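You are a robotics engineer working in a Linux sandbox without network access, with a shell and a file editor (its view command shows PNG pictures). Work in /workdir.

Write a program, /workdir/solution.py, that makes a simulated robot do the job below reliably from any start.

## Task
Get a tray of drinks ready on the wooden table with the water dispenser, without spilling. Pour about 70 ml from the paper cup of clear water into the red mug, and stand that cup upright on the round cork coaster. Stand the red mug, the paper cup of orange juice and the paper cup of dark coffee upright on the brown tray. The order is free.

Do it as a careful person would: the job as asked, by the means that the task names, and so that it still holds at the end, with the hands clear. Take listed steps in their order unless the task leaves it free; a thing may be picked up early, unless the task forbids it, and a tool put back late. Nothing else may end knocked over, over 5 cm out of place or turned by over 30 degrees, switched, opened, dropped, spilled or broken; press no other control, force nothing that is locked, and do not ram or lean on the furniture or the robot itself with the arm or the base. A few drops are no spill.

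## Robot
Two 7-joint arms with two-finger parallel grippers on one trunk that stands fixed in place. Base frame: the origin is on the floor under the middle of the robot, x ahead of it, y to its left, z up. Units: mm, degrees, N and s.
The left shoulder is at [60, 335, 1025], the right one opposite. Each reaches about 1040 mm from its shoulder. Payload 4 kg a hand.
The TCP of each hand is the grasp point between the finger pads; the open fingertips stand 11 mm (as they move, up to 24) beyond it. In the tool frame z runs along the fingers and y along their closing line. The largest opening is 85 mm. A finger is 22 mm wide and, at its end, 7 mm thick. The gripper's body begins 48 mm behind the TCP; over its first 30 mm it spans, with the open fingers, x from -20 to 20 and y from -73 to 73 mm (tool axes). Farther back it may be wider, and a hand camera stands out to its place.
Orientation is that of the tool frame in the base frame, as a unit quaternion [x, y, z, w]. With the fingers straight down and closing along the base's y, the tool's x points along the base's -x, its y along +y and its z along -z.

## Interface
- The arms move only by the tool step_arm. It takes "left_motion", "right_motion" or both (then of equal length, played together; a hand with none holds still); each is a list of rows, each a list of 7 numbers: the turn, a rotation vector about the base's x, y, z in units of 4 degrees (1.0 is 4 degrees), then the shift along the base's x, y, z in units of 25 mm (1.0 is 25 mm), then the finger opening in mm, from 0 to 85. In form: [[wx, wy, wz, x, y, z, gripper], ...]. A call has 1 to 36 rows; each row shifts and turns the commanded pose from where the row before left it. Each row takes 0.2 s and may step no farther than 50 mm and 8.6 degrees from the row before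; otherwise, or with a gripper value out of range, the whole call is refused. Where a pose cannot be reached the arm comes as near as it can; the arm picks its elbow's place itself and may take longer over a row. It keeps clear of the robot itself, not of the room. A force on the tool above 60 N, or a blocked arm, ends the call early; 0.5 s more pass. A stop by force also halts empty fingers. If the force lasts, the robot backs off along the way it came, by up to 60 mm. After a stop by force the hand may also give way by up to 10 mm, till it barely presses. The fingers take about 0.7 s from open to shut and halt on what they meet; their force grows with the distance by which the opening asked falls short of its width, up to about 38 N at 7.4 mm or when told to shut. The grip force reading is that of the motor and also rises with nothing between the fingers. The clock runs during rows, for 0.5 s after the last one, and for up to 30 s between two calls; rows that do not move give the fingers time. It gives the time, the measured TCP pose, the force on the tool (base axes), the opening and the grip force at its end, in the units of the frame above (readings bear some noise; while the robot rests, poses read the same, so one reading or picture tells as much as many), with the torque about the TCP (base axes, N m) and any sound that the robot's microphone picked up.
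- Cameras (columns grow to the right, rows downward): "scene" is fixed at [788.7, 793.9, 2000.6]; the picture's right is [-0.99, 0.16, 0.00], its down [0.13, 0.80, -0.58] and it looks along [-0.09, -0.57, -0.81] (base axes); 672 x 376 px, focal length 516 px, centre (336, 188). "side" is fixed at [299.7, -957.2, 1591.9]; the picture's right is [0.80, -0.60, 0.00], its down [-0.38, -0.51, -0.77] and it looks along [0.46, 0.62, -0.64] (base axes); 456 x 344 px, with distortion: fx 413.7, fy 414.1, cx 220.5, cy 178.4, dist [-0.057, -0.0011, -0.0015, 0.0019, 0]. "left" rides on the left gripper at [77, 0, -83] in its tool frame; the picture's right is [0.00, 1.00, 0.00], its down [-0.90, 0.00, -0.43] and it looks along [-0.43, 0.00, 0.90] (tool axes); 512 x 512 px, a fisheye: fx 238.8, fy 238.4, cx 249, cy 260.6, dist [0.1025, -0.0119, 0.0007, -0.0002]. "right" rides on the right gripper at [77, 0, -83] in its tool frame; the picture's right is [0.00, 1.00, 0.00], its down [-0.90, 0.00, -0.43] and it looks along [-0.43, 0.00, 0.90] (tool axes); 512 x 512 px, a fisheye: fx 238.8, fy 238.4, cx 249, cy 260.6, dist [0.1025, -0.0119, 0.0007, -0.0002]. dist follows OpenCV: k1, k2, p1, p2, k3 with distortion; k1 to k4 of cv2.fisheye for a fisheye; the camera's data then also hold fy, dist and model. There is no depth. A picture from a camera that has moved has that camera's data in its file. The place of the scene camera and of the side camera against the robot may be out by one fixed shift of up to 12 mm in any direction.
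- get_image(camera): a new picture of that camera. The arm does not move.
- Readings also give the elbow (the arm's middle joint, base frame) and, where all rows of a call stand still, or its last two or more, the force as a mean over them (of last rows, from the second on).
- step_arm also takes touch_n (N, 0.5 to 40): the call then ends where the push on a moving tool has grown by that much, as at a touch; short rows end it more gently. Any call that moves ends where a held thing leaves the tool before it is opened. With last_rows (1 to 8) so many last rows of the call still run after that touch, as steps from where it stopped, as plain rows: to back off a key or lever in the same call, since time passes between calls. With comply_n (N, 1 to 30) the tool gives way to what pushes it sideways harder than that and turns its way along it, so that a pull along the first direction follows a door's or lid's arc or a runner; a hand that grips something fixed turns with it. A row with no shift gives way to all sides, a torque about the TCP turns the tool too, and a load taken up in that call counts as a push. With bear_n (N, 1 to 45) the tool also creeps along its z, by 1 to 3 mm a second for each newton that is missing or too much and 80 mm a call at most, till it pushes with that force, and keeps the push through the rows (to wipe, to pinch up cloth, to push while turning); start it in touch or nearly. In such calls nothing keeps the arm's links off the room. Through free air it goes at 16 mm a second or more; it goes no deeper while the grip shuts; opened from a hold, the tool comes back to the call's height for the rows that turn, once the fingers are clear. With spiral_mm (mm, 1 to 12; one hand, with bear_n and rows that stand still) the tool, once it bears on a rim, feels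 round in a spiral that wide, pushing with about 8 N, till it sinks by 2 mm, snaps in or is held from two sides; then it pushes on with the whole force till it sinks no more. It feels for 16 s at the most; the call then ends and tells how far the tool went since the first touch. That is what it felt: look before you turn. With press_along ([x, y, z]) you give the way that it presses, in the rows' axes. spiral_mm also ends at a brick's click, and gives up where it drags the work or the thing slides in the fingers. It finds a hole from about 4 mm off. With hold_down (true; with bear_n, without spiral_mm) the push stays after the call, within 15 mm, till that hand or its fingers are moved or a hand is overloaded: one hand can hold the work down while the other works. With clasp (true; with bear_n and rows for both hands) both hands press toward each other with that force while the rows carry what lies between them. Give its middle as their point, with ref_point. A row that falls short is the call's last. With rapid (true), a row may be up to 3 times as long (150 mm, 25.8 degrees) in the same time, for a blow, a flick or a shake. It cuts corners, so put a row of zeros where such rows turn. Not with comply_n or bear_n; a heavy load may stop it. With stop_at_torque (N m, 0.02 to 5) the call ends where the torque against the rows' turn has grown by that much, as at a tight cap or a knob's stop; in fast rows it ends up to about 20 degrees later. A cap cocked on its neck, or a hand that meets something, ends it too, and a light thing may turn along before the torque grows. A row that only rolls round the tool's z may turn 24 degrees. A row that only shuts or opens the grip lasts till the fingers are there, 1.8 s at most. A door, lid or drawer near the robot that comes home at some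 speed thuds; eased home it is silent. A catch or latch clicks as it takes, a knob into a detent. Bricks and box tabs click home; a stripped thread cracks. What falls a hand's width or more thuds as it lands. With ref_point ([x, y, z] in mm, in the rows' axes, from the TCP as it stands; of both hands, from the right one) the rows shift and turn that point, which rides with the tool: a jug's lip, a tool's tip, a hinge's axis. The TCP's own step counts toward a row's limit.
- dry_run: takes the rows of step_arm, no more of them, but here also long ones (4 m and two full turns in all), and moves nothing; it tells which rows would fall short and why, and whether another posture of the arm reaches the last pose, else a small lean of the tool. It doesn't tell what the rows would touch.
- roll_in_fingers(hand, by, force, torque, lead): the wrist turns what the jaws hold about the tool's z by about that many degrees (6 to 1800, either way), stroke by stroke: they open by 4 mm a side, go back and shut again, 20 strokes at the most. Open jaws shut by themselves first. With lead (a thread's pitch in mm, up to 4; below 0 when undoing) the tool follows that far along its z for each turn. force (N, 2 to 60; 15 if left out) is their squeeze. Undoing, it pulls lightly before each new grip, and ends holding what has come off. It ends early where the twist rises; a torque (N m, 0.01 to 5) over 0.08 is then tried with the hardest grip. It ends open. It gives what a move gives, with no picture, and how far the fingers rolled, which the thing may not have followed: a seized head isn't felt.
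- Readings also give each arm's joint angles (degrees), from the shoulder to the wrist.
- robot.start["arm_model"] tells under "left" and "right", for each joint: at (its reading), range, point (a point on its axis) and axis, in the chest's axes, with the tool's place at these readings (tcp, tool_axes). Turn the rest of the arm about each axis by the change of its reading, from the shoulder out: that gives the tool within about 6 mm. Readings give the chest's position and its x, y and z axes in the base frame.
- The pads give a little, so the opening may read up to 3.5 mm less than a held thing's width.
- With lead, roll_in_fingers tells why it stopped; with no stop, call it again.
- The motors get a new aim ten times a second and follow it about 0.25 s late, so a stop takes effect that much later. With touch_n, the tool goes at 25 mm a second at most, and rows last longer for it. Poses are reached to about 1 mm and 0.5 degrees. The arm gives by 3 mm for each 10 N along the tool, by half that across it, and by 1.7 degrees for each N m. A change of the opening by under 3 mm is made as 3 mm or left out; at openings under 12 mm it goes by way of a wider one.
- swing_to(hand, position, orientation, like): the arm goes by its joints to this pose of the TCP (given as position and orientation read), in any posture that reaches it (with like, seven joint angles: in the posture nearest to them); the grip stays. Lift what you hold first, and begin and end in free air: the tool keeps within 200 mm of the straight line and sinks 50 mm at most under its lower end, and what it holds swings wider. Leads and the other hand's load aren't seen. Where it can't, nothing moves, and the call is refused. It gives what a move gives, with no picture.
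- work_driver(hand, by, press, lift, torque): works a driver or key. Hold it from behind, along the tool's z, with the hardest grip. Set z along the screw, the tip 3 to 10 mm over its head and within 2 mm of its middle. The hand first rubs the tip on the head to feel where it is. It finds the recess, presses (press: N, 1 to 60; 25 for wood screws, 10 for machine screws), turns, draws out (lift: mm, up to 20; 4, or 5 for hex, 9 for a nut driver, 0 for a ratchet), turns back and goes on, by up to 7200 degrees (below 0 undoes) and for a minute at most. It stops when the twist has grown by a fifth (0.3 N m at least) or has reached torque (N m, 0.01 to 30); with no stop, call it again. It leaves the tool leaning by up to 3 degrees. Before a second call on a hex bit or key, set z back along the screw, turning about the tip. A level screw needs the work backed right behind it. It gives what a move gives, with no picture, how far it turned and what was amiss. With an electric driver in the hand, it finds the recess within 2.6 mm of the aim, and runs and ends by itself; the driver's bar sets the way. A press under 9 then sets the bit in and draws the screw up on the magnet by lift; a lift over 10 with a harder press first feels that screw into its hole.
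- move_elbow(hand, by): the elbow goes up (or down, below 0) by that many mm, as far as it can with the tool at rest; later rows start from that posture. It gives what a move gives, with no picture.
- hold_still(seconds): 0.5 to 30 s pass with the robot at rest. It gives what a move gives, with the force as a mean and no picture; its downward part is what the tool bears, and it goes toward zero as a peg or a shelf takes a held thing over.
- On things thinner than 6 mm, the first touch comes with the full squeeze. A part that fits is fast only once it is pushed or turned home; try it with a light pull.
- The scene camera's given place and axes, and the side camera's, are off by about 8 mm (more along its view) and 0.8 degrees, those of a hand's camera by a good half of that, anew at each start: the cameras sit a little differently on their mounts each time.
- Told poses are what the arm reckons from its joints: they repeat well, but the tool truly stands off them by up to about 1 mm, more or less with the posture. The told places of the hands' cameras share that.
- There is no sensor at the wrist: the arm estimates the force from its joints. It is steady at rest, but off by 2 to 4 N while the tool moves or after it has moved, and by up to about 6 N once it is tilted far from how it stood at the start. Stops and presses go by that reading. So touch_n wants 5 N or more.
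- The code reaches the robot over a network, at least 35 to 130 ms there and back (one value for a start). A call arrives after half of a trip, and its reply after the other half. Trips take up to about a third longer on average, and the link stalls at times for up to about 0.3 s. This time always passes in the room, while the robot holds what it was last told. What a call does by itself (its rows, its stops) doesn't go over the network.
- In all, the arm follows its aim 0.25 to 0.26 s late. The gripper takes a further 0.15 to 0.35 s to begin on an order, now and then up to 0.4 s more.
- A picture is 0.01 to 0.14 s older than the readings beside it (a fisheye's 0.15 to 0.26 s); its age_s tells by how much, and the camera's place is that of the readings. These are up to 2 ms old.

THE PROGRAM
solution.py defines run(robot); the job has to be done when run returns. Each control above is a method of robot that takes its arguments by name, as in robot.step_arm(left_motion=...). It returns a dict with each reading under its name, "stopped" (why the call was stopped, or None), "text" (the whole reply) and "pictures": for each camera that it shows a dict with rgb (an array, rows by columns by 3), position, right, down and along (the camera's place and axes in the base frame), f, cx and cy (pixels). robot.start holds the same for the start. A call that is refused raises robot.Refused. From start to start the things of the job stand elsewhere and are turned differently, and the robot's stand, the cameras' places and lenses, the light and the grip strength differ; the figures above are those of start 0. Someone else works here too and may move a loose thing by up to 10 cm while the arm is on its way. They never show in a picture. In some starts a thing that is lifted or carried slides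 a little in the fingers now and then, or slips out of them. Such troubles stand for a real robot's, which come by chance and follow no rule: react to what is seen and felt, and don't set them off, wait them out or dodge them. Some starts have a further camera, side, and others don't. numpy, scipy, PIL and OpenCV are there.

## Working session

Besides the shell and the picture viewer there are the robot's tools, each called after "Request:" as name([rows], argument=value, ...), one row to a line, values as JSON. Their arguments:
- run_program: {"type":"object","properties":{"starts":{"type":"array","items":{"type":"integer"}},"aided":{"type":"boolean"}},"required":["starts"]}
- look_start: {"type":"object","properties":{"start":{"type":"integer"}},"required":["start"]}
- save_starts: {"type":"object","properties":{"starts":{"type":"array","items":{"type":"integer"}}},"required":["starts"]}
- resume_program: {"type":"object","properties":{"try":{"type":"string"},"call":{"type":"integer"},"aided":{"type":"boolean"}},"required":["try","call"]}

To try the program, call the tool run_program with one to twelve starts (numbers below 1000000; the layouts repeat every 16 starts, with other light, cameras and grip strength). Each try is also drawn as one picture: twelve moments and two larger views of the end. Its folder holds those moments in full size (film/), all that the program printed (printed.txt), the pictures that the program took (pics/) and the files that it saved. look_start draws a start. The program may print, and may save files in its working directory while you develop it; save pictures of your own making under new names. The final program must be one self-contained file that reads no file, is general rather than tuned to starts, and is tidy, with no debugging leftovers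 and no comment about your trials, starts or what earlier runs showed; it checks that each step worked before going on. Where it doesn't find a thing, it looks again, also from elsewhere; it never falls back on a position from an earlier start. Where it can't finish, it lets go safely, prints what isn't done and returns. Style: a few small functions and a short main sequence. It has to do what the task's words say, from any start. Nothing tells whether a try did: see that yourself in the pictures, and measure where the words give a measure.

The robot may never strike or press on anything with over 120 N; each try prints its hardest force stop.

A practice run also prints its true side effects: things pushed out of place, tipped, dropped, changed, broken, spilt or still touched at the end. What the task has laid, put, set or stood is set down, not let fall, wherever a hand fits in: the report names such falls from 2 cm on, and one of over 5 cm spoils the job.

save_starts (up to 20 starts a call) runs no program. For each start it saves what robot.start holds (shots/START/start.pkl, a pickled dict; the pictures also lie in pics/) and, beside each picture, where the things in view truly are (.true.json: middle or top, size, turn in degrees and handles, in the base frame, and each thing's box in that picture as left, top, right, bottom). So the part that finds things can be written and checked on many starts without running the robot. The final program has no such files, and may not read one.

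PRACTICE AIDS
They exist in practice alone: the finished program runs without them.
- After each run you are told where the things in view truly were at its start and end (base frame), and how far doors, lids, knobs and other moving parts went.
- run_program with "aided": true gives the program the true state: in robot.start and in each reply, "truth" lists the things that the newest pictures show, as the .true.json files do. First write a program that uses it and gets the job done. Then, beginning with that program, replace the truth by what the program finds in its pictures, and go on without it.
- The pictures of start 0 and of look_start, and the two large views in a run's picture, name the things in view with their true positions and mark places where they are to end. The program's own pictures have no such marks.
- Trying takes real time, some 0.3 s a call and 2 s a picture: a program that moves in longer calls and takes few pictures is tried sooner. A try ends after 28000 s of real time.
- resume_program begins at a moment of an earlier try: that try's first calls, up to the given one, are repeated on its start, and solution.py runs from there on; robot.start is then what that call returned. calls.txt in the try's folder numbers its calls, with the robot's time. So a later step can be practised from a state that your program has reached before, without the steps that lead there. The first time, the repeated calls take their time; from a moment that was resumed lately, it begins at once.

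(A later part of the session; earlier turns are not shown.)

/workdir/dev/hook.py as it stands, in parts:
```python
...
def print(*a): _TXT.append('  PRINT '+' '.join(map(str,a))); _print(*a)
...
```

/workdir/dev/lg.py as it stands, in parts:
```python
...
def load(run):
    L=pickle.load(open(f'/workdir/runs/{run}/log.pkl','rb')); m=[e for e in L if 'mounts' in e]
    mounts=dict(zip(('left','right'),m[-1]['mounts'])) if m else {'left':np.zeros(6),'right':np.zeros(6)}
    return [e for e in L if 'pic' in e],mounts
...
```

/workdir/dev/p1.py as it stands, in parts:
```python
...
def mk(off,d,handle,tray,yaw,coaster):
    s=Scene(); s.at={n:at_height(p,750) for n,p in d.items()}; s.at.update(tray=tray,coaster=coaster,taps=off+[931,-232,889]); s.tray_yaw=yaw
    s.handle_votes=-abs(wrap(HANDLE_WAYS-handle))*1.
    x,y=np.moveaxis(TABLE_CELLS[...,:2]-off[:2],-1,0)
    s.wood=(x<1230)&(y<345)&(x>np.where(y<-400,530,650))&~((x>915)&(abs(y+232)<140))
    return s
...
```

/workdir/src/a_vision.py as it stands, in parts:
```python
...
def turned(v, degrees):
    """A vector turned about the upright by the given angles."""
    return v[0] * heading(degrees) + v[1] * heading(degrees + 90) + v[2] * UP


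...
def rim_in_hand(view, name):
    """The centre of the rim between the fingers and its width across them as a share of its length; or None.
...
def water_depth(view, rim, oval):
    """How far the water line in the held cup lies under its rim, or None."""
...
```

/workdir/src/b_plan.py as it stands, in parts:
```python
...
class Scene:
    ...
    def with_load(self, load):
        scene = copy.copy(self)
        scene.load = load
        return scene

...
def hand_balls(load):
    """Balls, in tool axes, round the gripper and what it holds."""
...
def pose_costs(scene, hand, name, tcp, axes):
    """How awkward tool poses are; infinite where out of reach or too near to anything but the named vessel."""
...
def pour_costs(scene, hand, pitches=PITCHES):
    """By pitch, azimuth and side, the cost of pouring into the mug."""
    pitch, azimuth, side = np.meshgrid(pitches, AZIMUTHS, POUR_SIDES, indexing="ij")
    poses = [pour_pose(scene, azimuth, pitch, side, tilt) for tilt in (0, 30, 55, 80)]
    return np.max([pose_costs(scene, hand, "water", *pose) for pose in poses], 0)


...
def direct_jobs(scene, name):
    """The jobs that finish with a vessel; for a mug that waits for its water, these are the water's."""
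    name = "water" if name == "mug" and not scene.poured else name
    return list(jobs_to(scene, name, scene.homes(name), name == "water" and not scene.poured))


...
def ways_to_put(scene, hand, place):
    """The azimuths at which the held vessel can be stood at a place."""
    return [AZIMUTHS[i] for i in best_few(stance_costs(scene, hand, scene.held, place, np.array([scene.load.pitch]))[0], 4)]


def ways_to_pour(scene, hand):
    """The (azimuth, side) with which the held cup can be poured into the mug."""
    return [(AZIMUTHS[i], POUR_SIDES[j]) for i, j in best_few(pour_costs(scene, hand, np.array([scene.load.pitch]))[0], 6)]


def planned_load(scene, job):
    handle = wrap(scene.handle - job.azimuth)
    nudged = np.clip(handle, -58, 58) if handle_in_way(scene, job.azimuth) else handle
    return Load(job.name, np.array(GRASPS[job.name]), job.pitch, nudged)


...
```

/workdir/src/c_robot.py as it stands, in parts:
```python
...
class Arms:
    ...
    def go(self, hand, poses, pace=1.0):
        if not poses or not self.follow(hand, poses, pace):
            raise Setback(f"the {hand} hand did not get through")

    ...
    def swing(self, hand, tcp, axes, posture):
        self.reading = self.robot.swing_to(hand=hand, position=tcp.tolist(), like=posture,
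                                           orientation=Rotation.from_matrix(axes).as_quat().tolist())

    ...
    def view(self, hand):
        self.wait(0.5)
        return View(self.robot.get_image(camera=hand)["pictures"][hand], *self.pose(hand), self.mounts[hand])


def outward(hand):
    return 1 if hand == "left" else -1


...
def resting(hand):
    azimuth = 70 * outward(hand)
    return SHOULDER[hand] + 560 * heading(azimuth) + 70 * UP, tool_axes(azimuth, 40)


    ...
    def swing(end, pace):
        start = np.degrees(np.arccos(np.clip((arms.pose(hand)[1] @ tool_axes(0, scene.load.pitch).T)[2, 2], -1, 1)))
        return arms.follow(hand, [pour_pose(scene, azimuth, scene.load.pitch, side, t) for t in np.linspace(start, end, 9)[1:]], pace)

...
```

```bash
cd /workdir && cat src/c_robot.py
```

```text
# ---------------------------------------------------------------- moving the arms

OPEN = 85.0


class Setback(Exception):
    """A step did not work out."""


class Arms:
    def __init__(self, robot):
        self.robot, self.reading = robot, robot.start
        self.opening = {hand: OPEN for hand in SHOULDER}
        self.mounts = {hand: np.zeros(6) for hand in SHOULDER}

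    def pose(self, hand):
        return np.array(self.reading[hand + "_position"]), Rotation.from_quat(self.reading[hand + "_orientation"]).as_matrix()

    def motion(self, hand, points, turns):
        spins = (turns[1:] * turns[:-1].inv()).as_rotvec(degrees=True)
        return {hand + "_motion": [[*spin / 4, *shift / 25, self.opening[hand]] for spin, shift in zip(spins, np.diff(points, axis=0))]}

    def through(self, hand, poses):
        points, axes = zip(self.pose(hand), *poses)
        return np.array(points), Rotation.from_matrix(axes)

    def reaches(self, hand, poses):
        try:
            return bool(poses) and "every row is in reach" in self.robot.dry_run(**self.motion(hand, *self.through(hand, poses)))["text"]
        except self.robot.Refused:
            return False

    def follow(self, hand, poses, pace=1.0):
        """Moves through poses, starting and stopping softly. Tells whether the last one was reached."""
        points, turns = self.through(hand, poses)
        lengths = np.linalg.norm(np.diff(points, axis=0), axis=1)
        angles = np.degrees((turns[1:] * turns[:-1].inv()).magnitude())
        effort = np.cumsum([0, *np.maximum(lengths / 45, angles / 7.5) + 1e-6])
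        rows = max(1.5 * effort[-1] / pace, 0.7 * np.sqrt(lengths.sum()), 2)
        parts = int(np.ceil(rows / 36))
        share = np.linspace(0, 1, int(np.ceil(rows / parts)) + 1)
        for part in range(parts):
            at = np.minimum((part + share ** 2 * (3 - 2 * share)) / parts, 1) * effort[-1]
            between = np.column_stack([np.interp(at, effort, column) for column in points.T])
            self.reading = self.robot.step_arm(**self.motion(hand, between, Slerp(effort, turns)(at)))
            if self.reading["stopped"]:
                return False
        return np.linalg.norm(self.pose(hand)[0] - points[-1]) < 8

    def go(self, hand, poses, pace=1.0):
        if not poses or not self.follow(hand, poses, pace):
            raise Setback(f"the {hand} hand did not get through")

    def shift_to(self, hand, tcp, pace=1.0):
        return self.follow(hand, [(tcp, self.pose(hand)[1])], pace)

    def swing(self, hand, tcp, axes, posture):
        self.reading = self.robot.swing_to(hand=hand, position=tcp.tolist(), like=posture,
                                           orientation=Rotation.from_matrix(axes).as_quat().tolist())

    def grip(self, hand, opening):
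        self.opening[hand] = opening
        self.reading = self.robot.step_arm(**{hand + "_motion": [[0, 0, 0, 0, 0, 0, opening]]})

    def wait(self, seconds):
        self.reading = self.robot.hold_still(seconds=seconds)

    def fingers_calm(self, hand):
        """Watches the fingers for two seconds. Tells whether they stood still."""
        gaps = [self.reading[hand + "_finger_gap"]]
        for _ in range(4):
            self.wait(0.5)
            gaps.append(self.reading[hand + "_finger_gap"])
        return np.ptp(gaps) < 1

    def let_fingers_settle(self, hand):
        return any(self.fingers_calm(hand) for _ in range(4))

    def view(self, hand):
        self.wait(0.5)
        return View(self.robot.get_image(camera=hand)["pictures"][hand], *self.pose(hand), self.mounts[hand])


def outward(hand):
    return 1 if hand == "left" else -1


def lookout(hand, azimuth):
    return SHOULDER[hand] + 370 * heading(0.6 * azimuth) + 215 * UP, tool_axes(azimuth, 50)


def resting(hand):
    azimuth = 70 * outward(hand)
    return SHOULDER[hand] + 560 * heading(azimuth) + 70 * UP, tool_axes(azimuth, 40)


def settle(arms, hand):
    """Brings an arm, from near its resting place, to rest there with the elbow up."""
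    arms.swing(hand, *resting(hand), [-70 * outward(hand), 20, 0, 100, 0, 20, 0])


def rise(arms, hand):
    tcp = arms.pose(hand)[0]
    if tcp[2] < TABLE + 160:
        arms.shift_to(hand, at_height(tcp, TABLE + 185))


def travel(arms, scene, hand, end):
    """Takes a hand round the obstacles to a level pose. Tells whether it got there."""
    for _ in range(3):
        path = route(scene, hand, arms.pose(hand), end)
        if not arms.reaches(hand, path):
            return False
        if arms.follow(hand, path):
            return True
        if scene.load:
            check_load(arms, scene, hand)
    return False


def rest(arms, scene, hand):
    if np.linalg.norm(arms.pose(hand)[0] - resting(hand)[0]) > 20:
        rise(arms, hand)
        if not travel(arms, scene, hand, resting(hand)):
            travel(arms, scene, hand, lookout(hand, 0))
            arms.go(hand, [lookout(hand, 0), lookout(hand, 55 * outward(hand))])
        settle(arms, hand)


# ---------------------------------------------------------------- looking

NEEDED = {*DRINKS, "coaster", "tray", "taps"}
LOOKOUTS = ({"left": (0, -40), "right": (0, 40, -55)}, {"left": (-20, -55, 25), "right": (20, 55, -25, -75)})


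def note(scene, view):
    """Enters what a picture shows into the scene. Gives the names of the things that it shows."""
    seen = {"coaster": find_coaster(view)}
    seen["tray"], yaw = find_tray(view) or (None, None)
    seen = {name: place for name, place in seen.items() if place is not None}
    rims = {name: rim for name, rim in find_vessels(view, scene.at.items()).items() if name != scene.held}
    for name, rim in rims.items():
        top = scene.support(rim) + size(name)[1]
        rims[name] = view.eye + (rim - view.eye) * (top - view.eye[2]) / (rim[2] - view.eye[2])
        seen[name] = rims[name] - size(name)[1] * UP
    for name, place in seen.items():
        doubt = 3 * view.pixel_size(place) / view.steepness(place)
        moved = flat(place - scene.at.get(name, place)) > 3 + doubt + scene.doubt.get(name, 0)
        if moved or doubt < scene.doubt.get(name, np.inf) + 0.5:
            scene.at[name], scene.doubt[name] = place, doubt
            scene.tray_yaw = yaw if name == "tray" else scene.tray_yaw
        if name == "mug":
            scene.handle_votes = scene.handle_votes * (0 if moved else 0.5) + handle_votes(view, rims[name])
    if not scene.load:
        scene.wood |= shows_wood(view, TABLE_CELLS)
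    return set(seen)


def overviews(arms, lookouts):
    """Pictures of the table from high above, by one hand after the other."""
    views = []
    for hand, azimuths in lookouts.items():
        for azimuth in azimuths:
            arms.go(hand, [lookout(hand, azimuth)])
            views.append(arms.view(hand))
        arms.go(hand, [lookout(hand, 55 * outward(hand))])
        settle(arms, hand)
    return views


def survey(arms, scene):
    """Turns both hands so that their cameras are on top, calibrates these and finds everything."""
    for hand in SHOULDER:
        arms.go(hand, [(lookout(hand, 0)[0], arms.pose(hand)[1])])
        arms.swing(hand, *lookout(hand, 0), [0, -10, 0, 95, 0, 55, 0])
    views = []
    for lookouts in LOOKOUTS * 2:
        views += overviews(arms, lookouts)
        calibrate(views, list(arms.mounts.values()))
        taps = find_taps(views)
        if taps is not None:
            scene.at["taps"] = taps
        for view in views:
            note(scene, view)
        if NEEDED <= set(scene.at):
            return
    raise Setback("not found: " + ", ".join(sorted(NEEDED - set(scene.at))))


def look_for(arms, scene, hand, name):
    """Looks from one place after another at where a thing last was, until it shows."""
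    for pose in viewpoints(scene, hand, scene.at[name], arms.pose(hand)):
        if travel(arms, scene, hand, pose) and name in note(scene, arms.view(hand)):
            return True
    return False


def find_again(arms, scene, names):
    """Looks for things over the whole table and then from near by. Those that stay unseen are given up."""
    for hand in SHOULDER:
        rest(arms, scene, hand)
    missing = set(names)
    for lookouts in LOOKOUTS:
        for view in overviews(arms, lookouts) if missing else ():
            missing -= note(scene, view)
    for hand in SHOULDER:
        missing = {name for name in missing if not look_for(arms, scene, hand, name)}
        rest(arms, scene, hand)
    scene.lost |= missing


# ---------------------------------------------------------------- taking and putting

GRIP = {"mug": 66.0, "water": 54.5, "juice": 60.0, "coffee": 60.0}


def see_grasp(view, name):
    """The grasp that a picture shows, the rim's centre and how oval the rim is; or None."""
    found = rim_in_hand(view, name)
    return found and (turned(found[0] - view.tcp, -view.azimuth), *found)


def check_load(arms, scene, hand):
    """Notes where the held vessel sits in the fingers. Gives the picture, the rim's centre and how oval the rim is."""
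    for _ in range(3):
        if arms.reading["stopped"]:
            arms.let_fingers_settle(hand)
        view = arms.view(hand)
        found = see_grasp(view, scene.held)
        if found and found[0][2] > -12:
            scene.load = scene.load._replace(grasp=found[0] - scene.grasp_error)
            return view, *found[1:]
    name, scene.load = scene.held, None
    raise Setback(f"the {name} has left the fingers")


def approach(arms, scene, job):
    """Brings the open fingers round a vessel, looking at it on the way."""
    hand, name, planned, axes = job.hand, job.name, scene.at[job.name], tool_axes(job.azimuth, job.pitch)

    def look():
        if name not in note(scene, arms.view(hand)) or flat(scene.at[name] - planned) > 15:
            raise Setback(f"the {name} is not where it was")
        if not np.isfinite(pick_costs(scene, hand, name)[PITCHES == job.pitch, AZIMUTHS == job.azimuth]).all():
            raise Setback(f"there is no room at the {name}")
        return stance(scene, name, scene.at[name], job.azimuth)

    arms.go(hand, route(scene, hand, arms.pose(hand), (stance(scene, name, planned, job.azimuth).high, axes)))
    arms.go(hand, [(look().low, axes)])
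    around = look().around
    if name == "mug" and handle_in_way(scene, job.azimuth):
        arms.go(hand, [(around - STAND_OFF * heading(job.azimuth), axes)], 0.5)
    arms.go(hand, [(around, axes)], 0.3)
    found = see_grasp(arms.view(hand), name)
    if not found or flat(found[0] - GRASPS[name]) > 7:
        raise Setback(f"the {name} is not between the fingers")


def close_on(arms, hand, name):
    """Shuts the fingers on a vessel. On a paper cup they may hunt and then hold it slackly, so that is done anew."""
    for _ in range(8):
        if name != "mug":
            arms.grip(hand, GRIP[name] + 10)
        began = arms.reading["t"]
        arms.grip(hand, GRIP[name])
        prompt = arms.reading["t"] - began < 1.75 and not arms.reading["stopped"]
        if arms.fingers_calm(hand) and prompt or name == "mug":
            return
        arms.let_fingers_settle(hand)


def lift(arms, scene, job):
    """Grips the vessel that stands between the fingers, sees that it comes along, and lifts it."""
    hand, name, start = job.hand, job.name, arms.pose(job.hand)[0]
    for _ in range(3):
        close_on(arms, hand, name)
        standing, height = see_grasp(arms.view(hand), name), arms.pose(hand)[0][2]
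        rose = standing and arms.shift_to(hand, start + 10 * UP, 0.1)
        hanging = rose and see_grasp(arms.view(hand), name)
        if hanging and np.linalg.norm(hanging[0] - standing[0]) < 4:
            scene.grasp_error = (standing[1][2] - scene.at[name][2] - size(name)[1]) * UP
            scene.load = planned_load(scene, job)
            for _ in range(3):
                arrived = arms.shift_to(hand, start + (LIFT + GRASPS[name][2] - scene.load.grasp[2]) * UP)
                check_load(arms, scene, hand)
                if arrived:
                    return
            raise Setback(f"the {name} could not be lifted")
        arms.shift_to(hand, start, 0.1)
        arms.let_fingers_settle(hand)
    raise Setback(f"the {name} does not stay in the fingers")


def put(arms, scene, hand, places):
    """Stands the held vessel at the first of the places that the hand can get to, and sees that it stands."""
    name, pitch = scene.held, scene.load.pitch
    for place in places:
        for azimuth in ways_to_put(scene, hand, place):
            if travel(arms, scene, hand, (stance(scene, name, place, azimuth).lifted, tool_axes(azimuth, pitch))) \
                    and lower(arms, scene, hand, place, azimuth):
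                return release(arms, scene, hand, place, azimuth)
    raise Setback(f"the {name} cannot be set down")


def lower(arms, scene, hand, place, azimuth):
    """Lowers the held vessel till its foot is on the place, allowing for how it sits in the fingers."""
    axes = tool_axes(azimuth, scene.load.pitch)
    for height in (15, 0, 0, 0):
        check_load(arms, scene, hand)
        target = stance(scene, scene.held, place, azimuth).around + height * UP
        if np.linalg.norm(arms.pose(hand)[0] - target) < 4 and not height:
            return True
        arms.follow(hand, [(target, axes)], 0.6 if height else 0.15)
    rise(arms, hand)
    return False


def release(arms, scene, hand, place, azimuth):
    name, handle = scene.held, scene.load.handle
    arms.grip(hand, OPEN)
    away = stance(scene, name, place, azimuth)
    scene.at[name], scene.doubt[name], scene.load = place, 5, None
    if name == "mug":
        scene.handle_votes = 1.0 * (abs(wrap(HANDLE_WAYS - handle - azimuth)) <= 2)
    seen = set()
    for tcp in (away.low, away.high):
        arms.go(hand, [(tcp, arms.pose(hand)[1])])
        seen |= note(scene, arms.view(hand))
    if name not in seen:
        raise Setback(f"the {name} does not show where it was put")


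def places_for(arms, scene, job):
    """Where the held vessel is to go: its place, newly looked at, and failing that any place where it is safe."""
    name = scene.held
    if job.place[2] == TABLE:
        yield job.place
    elif look_for(arms, scene, job.hand, "coaster" if name == "water" else "tray"):
        yield from sorted((place for place, _ in scene.homes(name)), key=lambda place: flat(place - job.place))
    yield from safe_places(arms, scene, job.hand)


def safe_places(arms, scene, hand):
    return [scene.at[scene.held], *sorted(scene.bare_spots(scene.held), key=lambda spot: flat(spot - arms.pose(hand)[0]))[:12]]


# ---------------------------------------------------------------- pouring

# How far under its rim the water stands in the cup, once that has been tilted by so many degrees.
DEPTH_LEFT, AFTER_TILT = (10, 28, 33.6, 42, 51.3, 59, 76), (24, 45, 50, 56, 62, 68, 84)


def ml_under_rim(depth):
    return np.pi * (inner_radius(0) ** 3 - inner_radius(depth) ** 3) / (3 * 0.12) / 1000


def read_level(arms, scene, hand):
    """Measures how far under its rim the water stands in the held cup, and by that how much has been poured."""
    depths = []
    for _ in range(6):
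        depth = water_depth(*check_load(arms, scene, hand))
        if depth and any(abs(depth - other) < 0.7 for other in depths):
            scene.first_depth = scene.first_depth or depth
            scene.poured_ml = ml_under_rim(depth) - ml_under_rim(scene.first_depth)
            return depth
        depths += [depth] if depth else []
    raise Setback("the water level does not show")


def go_to_mug(arms, scene, hand):
    """Brings the held cup over the mug. Gives the azimuth and the side to pour with."""
    if look_for(arms, scene, hand, "mug"):
        for azimuth, side in ways_to_pour(scene, hand):
            if travel(arms, scene, hand, pour_pose(scene, azimuth, scene.load.pitch, side, 0)):
                return azimuth, side
    raise Setback("the cup cannot be brought to the mug")


def tip(arms, scene, hand, azimuth, side, dry, tilt):
    """Tilts the cup as far as stays dry and, if the mug then shows under its lip, on to pour; then back. Tells whether it poured."""
    def swing(end, pace):
        start = np.degrees(np.arccos(np.clip((arms.pose(hand)[1] @ tool_axes(0, scene.load.pitch).T)[2, 2], -1, 1)))
        return arms.follow(hand, [pour_pose(scene, azimuth, scene.load.pitch, side, t) for t in np.linspace(start, end, 9)[1:]], pace)

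    poured = False
    if swing(dry, 0.8):
        view, rim = arms.view(hand), scene.at["mug"] + MUG_H * UP
        centre, radius, _, share = fit_outline(view, view.white, rim, MUG_R)
        if share > 0.3 and abs(radius - MUG_R) < 3 and flat(centre - rim) < 6 and swing(tilt, 0.2):
            arms.wait(3)
            poured = True
    if not any(swing(0, 0.6) for _ in range(4)):
        raise Setback("the cup does not come upright")
    arms.wait(1)
    return poured


def pour(arms, scene, hand):
    """Pours into the mug, a little short at first, until the level in the cup has sunk by the wanted amount."""
    depths, way, extra = np.arange(10, 76, 0.1), None, 0.0
    depth = read_level(arms, scene, hand)
    last_depth = np.interp(ml_under_rim(scene.first_depth) + WANTED_ML, ml_under_rim(depths), depths)
    for _ in range(5):
        if scene.poured:
            return
        if np.linalg.norm(scene.load.grasp - GRASPS["water"]) > 9:
            raise Setback("the cup has slid in the fingers")
        way = way or go_to_mug(arms, scene, hand)
        tilt = np.interp(last_depth, DEPTH_LEFT, AFTER_TILT) + extra
        if tip(arms, scene, hand, *way, min(np.interp(depth, DEPTH_LEFT, AFTER_TILT) - 10, 40), tilt):
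            depth = read_level(arms, scene, hand)
            extra = np.clip(tilt - np.interp(depth, DEPTH_LEFT, AFTER_TILT), 0, extra + 5)
        else:
            depth, way = read_level(arms, scene, hand), None


# ---------------------------------------------------------------- the job

def do(arms, scene, job):
    """Moves one vessel, pouring on the way if that is due. After a setback the hand ends empty and clear."""
    try:
        approach(arms, scene, job)
        lift(arms, scene, job)
        if pours(scene, job):
            pour(arms, scene, job.hand)
        put(arms, scene, job.hand, places_for(arms, scene, job))
    except (Setback, arms.robot.Refused) as setback:
        print("Trying again:", setback)
        let_go(arms, scene, job.hand)
        if not look_for(arms, scene, job.hand, job.name):
            find_again(arms, scene, [job.name])
    rest(arms, scene, job.hand)


def let_go(arms, scene, hand):
    if scene.load:
        with contextlib.suppress(Setback):
            put(arms, scene, hand, safe_places(arms, scene, hand))
    if scene.load:
        raise Setback(f"the {scene.held} is still held, for want of a place to stand it")
    arms.grip(hand, OPEN)
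    rise(arms, hand)


def next_job(arms, scene, moves):
    for job in plan(scene, moves):
        poses = rehearsal(scene, job, arms.pose(job.hand))
        if poses and arms.reaches(job.hand, poses[1:]):
            return job
    raise Setback("no way is left to go on")


def work(arms, scene):
    moves = Counter()
    for _ in range(24):
        if not scene.pending():
            find_again(arms, scene, {*DRINKS, "coaster", "tray"} - scene.lost)
            if not scene.pending():
                return
        job = next_job(arms, scene, moves)
        do(arms, scene, job)
        moves[job.name] += job.place[2] == TABLE


def report(scene):
    print(f"Poured {scene.poured_ml:.0f} ml of {WANTED_ML:.0f} ml.")
    for name in DRINKS:
        if not NEEDED <= set(scene.at) or name in scene.lost or name == scene.held or not scene.is_home(name):
            print(f"Not done: the {name} does not stand ready on the {'coaster' if name == 'water' else 'tray'}.")


def run(robot):
    arms, scene = Arms(robot), Scene()
    try:
        survey(arms, scene)
        work(arms, scene)
    except (Setback, robot.Refused) as setback:
        print("Stopped:", setback)
    report(scene)
```

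```bash
cd /workdir && cat build.sh dev/hook.py dev/p1.py dev/lg.py && ls runs dev
```

```text
#!/bin/bash
cd /workdir; cat src/a_vision.py src/b_plan.py src/c_robot.py > solution.py
[ "$1" = final ] || cat dev/hook.py $2 >> solution.py
python3 -c "import ast;ast.parse(open('solution.py').read())"; wc -l solution.py


# ======== dev hook
import pickle as _pk, traceback as _tb, sys as _sys, time as _tm
_LOG=[]; _TXT=[]
np.set_printoptions(precision=1,suppress=True,linewidth=250)
class _Proxy:
    def __init__(s,r): s._r=r; s.start=r.start; s.Refused=r.Refused; s.last=r.start; s.n=0
    def __getattr__(s,k):
        f=getattr(s._r,k)
        def g(**kw):
            fr=_sys._getframe(1); st=[]
            while fr and len(st)<5: st.append('%s:%d'%(fr.f_code.co_name,fr.f_lineno)); fr=fr.f_back
            s.n+=1
            try: r=f(**kw)
            except Exception as e: _TXT.append('%d REFUSED %s %s'%(s.n,k,e)); raise
            if k=='get_image':
                p=r['pictures'][kw['camera']]
                _LOG.append(dict(n=s.n,cam=kw['camera'],pic=dict(p),last={a:b for a,b in s.last.items() if a not in('pictures','arm_model')},truth=r.get('truth'),stack=st))
                _TXT.append('%d pic %s %s'%(s.n,kw['camera'],st[1:3]))
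            elif k=='dry_run': _TXT.append('%d dry %s'%(s.n,r['text'][:300].replace('\n',' ')))
            else:
                s.last=r; h=kw.get('hand') or ('left' if 'left_motion' in kw else 'right' if 'right_motion' in kw else None)
                if h: _TXT.append('%d %.1f %s %s %s F%s gap %s/%s q%s e%d %s %s'%(s.n,r['t'],k,h,r[h+'_position'],r[h+'_wrist_force'],r[h+'_finger_gap'],r[h+'_gripper_force'],np.round(r[h+'_joint angles']).astype(int).tolist(),r[h+'_elbow'][2],r['stopped'] or '',[x for x in st if x[:3] not in('fol','go:')][:2]))
                ex=[l for l in r['text'].split('\n') if l and not l.startswith(('t:','left_','right_','chest')) and 'joints allow' not in l]
                if k=='hold_still': _TXT.append('%d %.1f hold %s'%(s.n,r['t'],' '.join('%s/%s'%(r[h+'_finger_gap'],r[h+'_gripper_force']) for h in SHOULDER if r[h+'_finger_gap']<84)))
                if ex and (h or 'heard' in r['text']): _TXT.append('     ! '+' / '.join(ex)[:300])
            return r
        return g
def _wrap(name,show):
    f=globals().get(name)
    if f is None: return
    def g(*a,**k):
        r=f(*a,**k); t=show(r,*a,**k)
        if t: _TXT.append('  > '+t)
        return r
    globals()[name]=g
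_wrap('next_job',lambda r,*a:'JOB %s %s p%d az%d %s c%d'%(r.hand,r.name,r.pitch,r.azimuth,r.place,r.cost))
_wrap('note',lambda r,scene,*a,**k:'note '+' '.join('%s%s'%(n,scene.at[n].round(1)) for n in sorted(r))+' handle %d'%scene.handle)
_wrap('calibrate',lambda r,v,m:_LOG.append(dict(mounts=[x.copy() for x in m])))
_wrap('water_depth',lambda r,*a:'depth %s'%(r and round(r,2)))
_wrap('tip',lambda r,*a:'TIP %s %s'%(r,np.round(a[3:],1)))
_wrap('read_level',lambda r,a,s,h:'LEVEL %.1f poured %.1f'%(r,s.poured_ml))
_wrap('see_grasp',lambda r,v,n:'inhand %s %s'%(n,r and '%s %.2f'%(r[0].round(1),r[2])))
_run=run; _print=print
def print(*a): _TXT.append('  PRINT '+' '.join(map(str,a))); _print(*a)
def run(robot):
    try: _run(_Proxy(robot))
    except Exception: _TXT.append(_tb.format_exc()); _print(_tb.format_exc()[-500:])
    open('log.txt','w').write('\n'.join(_TXT)); _pk.dump(_LOG,open('log.pkl','wb'))
import sys,time; sys.path[:0]=['dev','src']
from data import *
exec(open('src/a_vision.py').read()+open('src/b_plan.py').read())
np.set_printoptions(precision=0,suppress=True,linewidth=200)
def mk(off,d,handle,tray,yaw,coaster):
    s=Scene(); s.at={n:at_height(p,750) for n,p in d.items()}; s.at.update(tray=tray,coaster=coaster,taps=off+[931,-232,889]); s.tray_yaw=yaw
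    s.handle_votes=-abs(wrap(HANDLE_WAYS-handle))*1.
    x,y=np.moveaxis(TABLE_CELLS[...,:2]-off[:2],-1,0)
    s.wood=(x<1230)&(y<345)&(x>np.where(y<-400,530,650))&~((x>915)&(abs(y+232)<140))
    return s
def layout(i):
    V,T=survey(i); tr,o=truth(T); tr['other mug']=tr.pop('other')
    return o['off'],tr,o['handle'],o['tray'],o['tray_yaw'],o['coaster']
exec(open('src/c_robot.py').read())
def simulate(s,verbose=False):
    moves=Counter(); log=[]
    for step in range(12):
        if not s.pending(): return True,log
        for k,j in enumerate(plan(s,moves)):
            P=rehearsal(s,j,resting(j.hand))
            if P: break
        else: return False,log
        az=bearing(P[-1][1][:,1])+90; nud=j.name=='mug' and handle_in_way(s,j.azimuth); L=planned_load(s,j); ps=''
        if pours(s,j): ps=' pour%d/%d'%ways_to_pour(s.with_load(L),j.hand)[0]; s.poured_ml=70
        s.at[j.name]=j.place
        if j.name=='mug': s.handle_votes=-abs(wrap(HANDLE_WAYS-(L.handle+az)))*1.
        if not s.is_home(j.name): moves[j.name]+=1
        back='' if route(s,j.hand,P[-1],resting(j.hand)) else ' NOREST' if route(s,j.hand,P[-1],lookout(j.hand,0)) else ' NOREST2'
        log.append('%s%s p%d %d>%d%s c%d%s%s%s'%(j.hand[0].upper(),j.name[0]+'!'*int(nud),j.pitch,j.azimuth,wrap(az),ps,j.cost,'' if s.is_home(j.name) else '~',' #%d'%k if k else '',back))
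    return False,log
if __name__=='__main__':
    import os
    if not os.path.exists('dev/layouts.pkl'): pickle.dump([layout(i) for i in range(16)],open('dev/layouts.pkl','wb'))
    for i,L in enumerate(pickle.load(open('dev/layouts.pkl','rb'))):
        t=time.time(); ok,log=simulate(mk(*L)); print(i,ok,'%.0fs'%(time.time()-t),' | '.join(log))
import sys,pickle,glob; sys.path[:0]=['dev','src']
import numpy as np
exec(open('/workdir/src/a_vision.py').read()+open('/workdir/src/b_plan.py').read())
np.set_printoptions(precision=1,suppress=True,linewidth=250)
def load(run):
    L=pickle.load(open(f'/workdir/runs/{run}/log.pkl','rb')); m=[e for e in L if 'mounts' in e]
    mounts=dict(zip(('left','right'),m[-1]['mounts'])) if m else {'left':np.zeros(6),'right':np.zeros(6)}
    return [e for e in L if 'pic' in e],mounts
def view(e,mounts):
    h=e['cam']; return View(e['pic'],np.array(e['last'][h+'_position']),Rotation.from_quat(e['last'][h+'_orientation']).as_matrix(),mounts[h])
def montage(es,cols=5,size=380,crop=None,out='/workdir/dev/v.png'):
    ims=[]
    for e in es:
        im=(255*(e['pic']['rgb'][:,:,::-1]/255)**.8*1.15).clip(0,255).astype(np.uint8)
        if crop: im=im[crop[1]:crop[3],crop[0]:crop[2]]
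        im=cv2.resize(im,(size,size*im.shape[0]//im.shape[1]),interpolation=cv2.INTER_AREA if size<im.shape[1] else cv2.INTER_CUBIC); im=cv2.copyMakeBorder(im,0,max(0,(size if not crop else 0)-im.shape[0]),0,0,0)
        cv2.putText(im,'%s %d %s'%(e.get('run',''),e['n'],[s for s in e['stack'] if s[:4]!='view'][0]),(3,14),0,.5,(0,255,255)); ims.append(im)
    ims+=[ims[0]*0]*(-len(ims)%cols)
    cv2.imwrite(out,np.vstack([np.hstack(ims[j:j+cols]) for j in range(0,len(ims),cols)]))
def held_truth(e,v):
    c=[t for t in (e['truth'] or []) if 'centre' in t and t.get('size',[0])[-1] in (80.0,95.0) and np.linalg.norm(np.array(t['centre'])-v.tcp)<70]
    return min(c,key=lambda t:np.linalg.norm(np.array(t['centre'])-v.tcp)) if c else None
if __name__=='__main__':
    E,m=load(sys.argv[1]); ns=list(map(int,sys.argv[2:])); montage([e for e in E if e['n'] in ns])
dev:
base.py
cam.py
cone.py
data.py
e_grip.py
e_pour.py
e_rec.py
e_ts.py
holes.pkl
hook.py
inh.py
layouts.pkl
lg.py
m0.png
m1.png
mont.py
mounts.pkl
mugl.py
o1.txt
o2.txt
p1.py
p2.py
p3.py
rims.pkl
side.png
t1.py
t10.py
t11.py
t12.py
t13.py
t14.py
t15.py
t16.py
t2.py
t3.py
t4.py
t5.py
t6.py
t7.py
t8.py
t9.py
v.png
v0.png

runs:
002_start0
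003_start0
004_start0
004_start1
004_start2
004_start3
004_start4
004_start5
004_start6
004_start7
005_start10
005_start11
005_start12
005_start13
005_start14
005_start15
005_start8
005_start9
006_start0
007_start0
008_start0
008_start1
008_start2
008_start3
008_start4
008_start6
009_start0
010_start2
011_start2
012_start0
012_start4
012_start6
013_start3
013_start4
013_start5
014_start5
015_start5
016_start5
```

```bash
cd /workdir && cat > dev/dbg.py <<'E'
import sys; sys.argv=['x']
exec(open('dev/p1.py').read().split("if __name__")[0])
L=pickle.load(open('dev/layouts.pkl','rb'))
s=mk(*L[0])
J=direct_jobs(s,'water'); J.sort(key=lambda j:j.cost); print(J[:3])
j=J[0]; ld=s.with_load(planned_load(s,j))
print(ld.load, hand_balls(ld.load)[-1])
print(ways_to_pour(ld,j.hand), ways_to_pour(s.with_load(None) if 0 else ld,j.hand), ways_to_put(ld,j.hand,j.place))
print(np.isfinite(pour_costs(s,j.hand)).sum(),np.isfinite(pour_costs(ld,j.hand)).sum())
E
python3 dev/dbg.py
```

```text
[Job(cost=np.float64(14.39291918817407), hand='left', name='water', pitch=np.int64(30), azimuth=np.int64(-40), place=array([729.,  84., 756.])), Job(cost=np.float64(15.731906024597164), hand='left', name='water', pitch=np.int64(40), azimuth=np.int64(-40), place=array([729.,  84., 756.])), Job(cost=np.float64(34.38003648051171), hand='left', name='water', pitch=np.int64(50), azimuth=np.int64(-40), place=array([729.,  84., 756.]))]
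Load(name='water', grasp=array([14.,  0., 39.]), pitch=np.int64(30), handle=np.float64(44.0)) [-2.  0. 17. 36.]
[] [] [np.int64(-20), np.int64(-30), np.int64(-10), np.int64(-40)]
39 5
```

```bash
cd /workdir && python3 - <<'E'
import re
p='src/b_plan.py'; s=open(p).read()
s=s.replace('''return np.max([pose_costs(scene, hand, "water", *pose) for pose in poses], 0)''','''return np.max([pose_costs(scene.with_load(None), hand, "water", *pose) for pose in poses], 0)''')
open(p,'w').write(s)
p='src/c_robot.py'; s=open(p).read()
print([l for l in s.split('\n') if 'outward(hand), 20' in l])
E
python3 dev/p1.py; grep -h "swing_to" runs/008_start*/log.txt runs/013*/log.txt | cut -c1-200 | awk '{print $3,$4,$5,$6,$7,$0}' | sed 's/.*swing_to/swing_to/' | head -20
```

```text
['    arms.swing(hand, *resting(hand), [-70 * outward(hand), 20, 0, 100, 0, 20, 0])']
0 True 1s Rj p30 50>-20 c1 | Lw p30 -40>-20 pour-50/-45 c14 | Lc p40 -10>-40 c43~ | Rc p40 10>-20 c0 | Rm p40 20>-10 c0
1 True 0s Lc p40 -10>-40 c0 | Rj p40 40>-10 c0 | Lw p50 -20>-30 pour-80/-45 c15 | Rm p50 10>30 c6
2 True 1s Rc p50 40>-60 c8 #3 | Rj p60 20>-70 c10 #3 | Rw p50 -60>-50 pour30/45 c46 | Rm p50 0>-60 c18
3 True 0s Rw p40 30>40 pour50/45 c11 | Lc p20 0>-30 c22 | Lj p30 0>-40 c55 | Rm p60 30>50 c12
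4 True 0s Lj p40 0>-40 c0 | Lw p40 -10>0 pour10/45 c11 | Lc p30 10>-40 c21 | Rm p50 0>0 c10
5 True 0s Rj p30 40>-10 c1 | Lc p30 -10>-40 c2 | Lw p40 -20>-30 pour-70/-45 c11 | Rm p50 20>0 c6
6 True 1s Rj p30 20>-10 c6 | Lc p20 -10>-50 c51 | Lm! p30 -20>-40 c331~ | Lw p40 -10>-30 pour-70/-45 c11 | Rm p60 20>40 c12
7 True 1s Rj p40 50>-10 c1 | Lw p40 -10>-10 pour-60/-45 c11 | Lc p30 -10>-40 c38~ | Rc p40 10>-10 c0 | Rm p50 80>-10 c14
8 True 0s Rj p40 50>-10 c0 | Lw p40 -20>-30 pour-70/-45 c11 | Lc p30 -10>-50 c22 #1 | Rm p60 10>30 c15
9 True 0s Rj p40 50>-20 c0 | Rw p40 30>40 pour60/45 c11 | Rc p30 30>-10 c3 | Rm p40 40>-40 c6
10 True 1s Rj p40 50>-10 c0 | Rw p40 30>30 pour-20/-45 c12 | Lc p40 -10>-20 c33~ | Rc p40 40>-20 c0 | Rm p50 -60>10 c15
11 True 0s Lj p40 0>-40 c6 | Lw p40 -10>-30 pour10/45 c11 | Lc p20 -10>-50 c30 | Rm p50 70>0 c21
12 True 2s Rj p20 40>-10 c18 | Lc p20 -10>-50 c19 | Lw p40 -20>-30 c333~ | Lm p20 -40>-10 c88~ | Lw p40 -30>-20 pour-40/-45 c11 | Lm p40 -30>-40 c152~ | Rm p50 -40>20 c17
13 True 1s Rj p30 20>-20 c2 | Lw p40 -20>-20 pour0/45 c11 | Lc p40 -10>-40 c38~ | Rc p40 10>-10 c0 | Rm p50 -10>-20 c8
14 True 3s Lw p50 -30>-10 pour-80/-45 c15 | Lc p40 -10>-40 c33~ | Rc p40 10>-10 c0 | Lj p40 0>-40 c33~ | Rj p40 10>-30 c0 | Rm p50 40>-40 c9
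15 True 0s Rj p40 10>-50 c0 | Rc p40 -10>-60 c0 | Rw p50 -50>-60 pour-80/-45 c42 | Rm p50 -70>-80 c14
swing_to left [430.1, 335.3, 1240.0] F[-0.4, 1.4, 1.0] gap 85.2/0.0 q[-3, -19, 0, 99, -2, 60, 3]  ['swing:638', 'survey:705']
swing_to right [429.9, -334.5, 1240.3] F[2.2, 3.0, -0.4] gap 85.2/0.0 q[-1, -19, 1, 99, -1, 60, 2]  ['swing:638', 'survey:705']
swing_to left [251.3, 861.6, 1095.0] F[1.2, 1.0, 0.0] gap 85.2/0.1 q[-78, 7, -8, 111, 3, 12, -2]  ['swing:638', 'settle:668']
swing_to right [252.0, -860.9, 1094.2] F[2.0, -0.6, -0.7] gap 85.2/0.0 q[-77, 7, -8, 111, 4, 12, -3]  ['swing:638', 'settle:668']
swing_to right [251.8, -861.3, 1095.0] F[0.7, 1.8, -0.8] gap 84.8/0.0 q[-73, 7, -3, 112, 1, 11, -1]  ['swing:638', 'settle:668']
swing_to left [251.8, 861.3, 1094.7] F[-0.4, 1.6, -0.6] gap 85.2/0.1 q[-77, 7, -8, 111, 4, 12, -3]  ['swing:638', 'settle:668']
swing_to right [251.7, -861.3, 1094.6] F[0.3, 3.6, -0.3] gap 85.2/0.2 q[-79, 7, -9, 111, 6, 12, -5]  ['swing:638', 'settle:668']
swing_to left [430.0, 334.9, 1240.1] F[0.4, 1.4, -2.0] gap 85.2/0.1 q[-3, -19, 0, 99, -2, 60, 3]  ['swing:638', 'survey:705']
swing_to right [430.0, -334.6, 1240.1] F[-1.1, -0.8, -1.1] gap 85.2/0.1 q[-2, -19, 0, 99, -1, 60, 2]  ['swing:638', 'survey:705']
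swing_to left [251.3, 861.0, 1094.5] F[0.6, 2.3, -0.3] gap 85.2/0.0 q[-78, 7, -8, 111, 3, 12, -2]  ['swing:638', 'settle:668']
swing_to right [251.7, -861.2, 1094.4] F[3.0, 1.1, 0.1] gap 85.2/0.1 q[-78, 7, -8, 111, 2, 12, -2]  ['swing:638', 'settle:668']
swing_to left [430.1, 335.2, 1240.0] F[1.4, -2.7, -2.4] gap 85.1/0.1 q[-4, -19, -1, 99, -2, 60, 4]  ['swing:638', 'survey:705']
swing_to right [429.9, -335.6, 1240.3] F[-0.9, 1.5, -0.6] gap 85.1/0.1 q[0, -19, 2, 99, -1, 60, 2]  ['swing:638', 'survey:705']
swing_to left [251.8, 860.4, 1094.6] F[-4.0, -3.6, -1.0] gap 85.1/0.1 q[-76, 7, -6, 111, 4, 12, -3]  ['swing:638', 'settle:668']
swing_to right [251.1, -861.2, 1094.6] F[-0.6, 0.6, 0.4] gap 85.1/0.1 q[-77, 7, -7, 111, 4, 12, -3]  ['swing:638', 'settle:668']
swing_to it found no way there; nothing moved
swing_to(hand=hand, position=tcp.tolist(), like=posture,
swing_to left [429.9, 335.0, 1240.2] F[1.0, 0.9, 2.3] gap 85.2/0.0 q[-2, -19, 0, 99, -2, 60, 2]  ['swing:638', 'survey:705']
swing_to right [429.7, -335.0, 1239.9] F[0.2, 2.4, -1.0] gap 85.2/0.0 q[-4, -19, -1, 99, -3, 60, 3]  ['swing:638', 'survey:705']
swing_to left [251.4, 861.2, 1094.7] F[0.1, -0.5, 1.2] gap 85.2/0.1 q[-76, 7, -6, 111, 3, 12, -2]  ['swing:638', 'settle:668']
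```

```bash
cd /workdir && sed -i 's/\[-70 \* outward(hand), 20, 0, 100, 0, 20, 0\]/[-75, 10, -5, 110, 0, 15, 0]/' src/c_robot.py && grep -l "found no way" runs/*/log.txt; grep -B6 "REFUSED" runs/008_start*/log.txt | cut -c1-260 | head -20
cat > dev/wd.py <<'E'
import sys; sys.path[:0]=['dev']
from lg import *
for run in sys.argv[1:]:
    E,m=load(run)
    for e in E:
        v=view(e,m)
        if e['last'][e['cam']+'_finger_gap']>70: continue
        if abs(v.axes[2,1])>0.05: continue
        r=rim_in_hand(v,'water')
        if r is None: print(run,e['n'],None); continue
        print(run,e['n'],turned(r[0]-v.tcp,-v.azimuth),round(r[1],2),water_depth(v,*r))
E
python3 dev/wd.py 013_start3 013_start4
```

```text
runs/008_start2/log.txt
runs/008_start2/log.txt-360 dry every row is in reach
runs/008_start2/log.txt-361 596.5 step_arm right [626.8, 4.6, 990.1] F[-0.4, 0.3, -1.4] gap 58.3/1.9 q[69, 69, 85, 45, -33, 88, -70]  ['look_for:726', 'run:853']
runs/008_start2/log.txt-363 pic right ['look_for:727', 'run:853']
runs/008_start2/log.txt-  > note coaster[ 401.1 -259.4  756. ] juice[ 655.1 -143.3  750. ] other mug[ 750.8 -150.1  750. ] water[ 442.5 -398.7  750. ] handle 156
runs/008_start2/log.txt-364 602.6 step_arm right [603.0, -473.1, 1177.3] F[-1.4, 2.2, -1.3] gap 58.3/2.2 q[60, 16, 89, 95, -23, 40, 9]  ['rest:673', 'run:861']
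runs/008_start2/log.txt-365 607.1 step_arm right [251.4, -861.3, 1093.5] F[-0.2, 0.4, -1.8] gap 58.7/1.9 q[69, -8, 138, 113, 20, 12, -16]  ['rest:673', 'run:861']
runs/008_start2/log.txt:366 REFUSED swing_to it found no way there; nothing moved
013_start3 38 [14.3 -0.9 39.5] 0.9 27.715640082416254
013_start3 41 [14.8 -1.2 39.8] 0.9 27.760649000225886
013_start3 45 [14.7 -0.3 39.9] 0.9 27.812255370951664
013_start3 48 [14.3 -1.2 39.5] 0.9 27.943198008015322
013_start3 59 [14.2 -1.3 39.4] 0.9 28.7784623240495
013_start3 70 [14.5 -1.1 39.1] 0.9 34.11679786296654
013_start3 81 [14.7 -1.  39. ] 0.9 42.62144516092828
013_start3 92 [14.5 -1.3 39. ] 0.9 51.54245156362252
013_start3 103 [14.6 -1.3 38.7] 0.9 58.901016666096496
013_start3 107 [14.8 -0.9 39. ] 0.9 60.00213199497631
013_start3 110 [14.7 -1.2 38.7] 0.9 59.069551260453224
013_start3 113 [14.6 -1.4 39.6] 0.9 58.851450796215715
013_start4 37 [14.  -0.6 38.9] 0.89 33.35035271888048
013_start4 40 [14.4 -0.5 38.3] 0.9 33.32051307326491
013_start4 44 [14.7 -0.4 38.4] 0.9 33.67475926398281
013_start4 47 [13.3 -1.1 38.9] 0.89 33.5952219919306
013_start4 58 [13.4 -0.6 38.8] 0.89 33.56569081102215
013_start4 69 [13.6 -0.8 38.7] 0.89 34.06111923696233
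013_start4 80 [13.4 -0.7 38.5] 0.89 43.253469830964235
013_start4 91 [13.6 -0.5 38.6] 0.89 51.153120316324554
013_start4 102 [13.3 -0.4 38.9] 0.89 59.60404574223456
013_start4 106 [13.8 -0.4 38.8] 0.89 59.67874822066092
013_start4 109 [13.1 -1.1 38.6] 0.89 59.791039649650216
013_start4 112 [13.1 -0.7 38.3] 0.89 59.34721393527887
```

```bash
cd /workdir && python3 - <<'E'
p='src/c_robot.py'; s=open(p).read()
s=s.replace('''    """Brings an arm, from near its resting place, to rest there with the elbow up."""
    arms.swing(hand, *resting(hand), [-75, 10, -5, 110, 0, 15, 0])
''','''    """Brings an arm, from near its resting place, to rest there, if it can with the elbow up."""
    try:
        arms.swing(hand, *resting(hand), [-75, 10, -5, 110, 0, 15, 0])
    except arms.robot.Refused:
        arms.go(hand, [resting(hand)])
''')
open(p,'w').write(s)
E
./build.sh dev
```

```text
1233 solution.py
```

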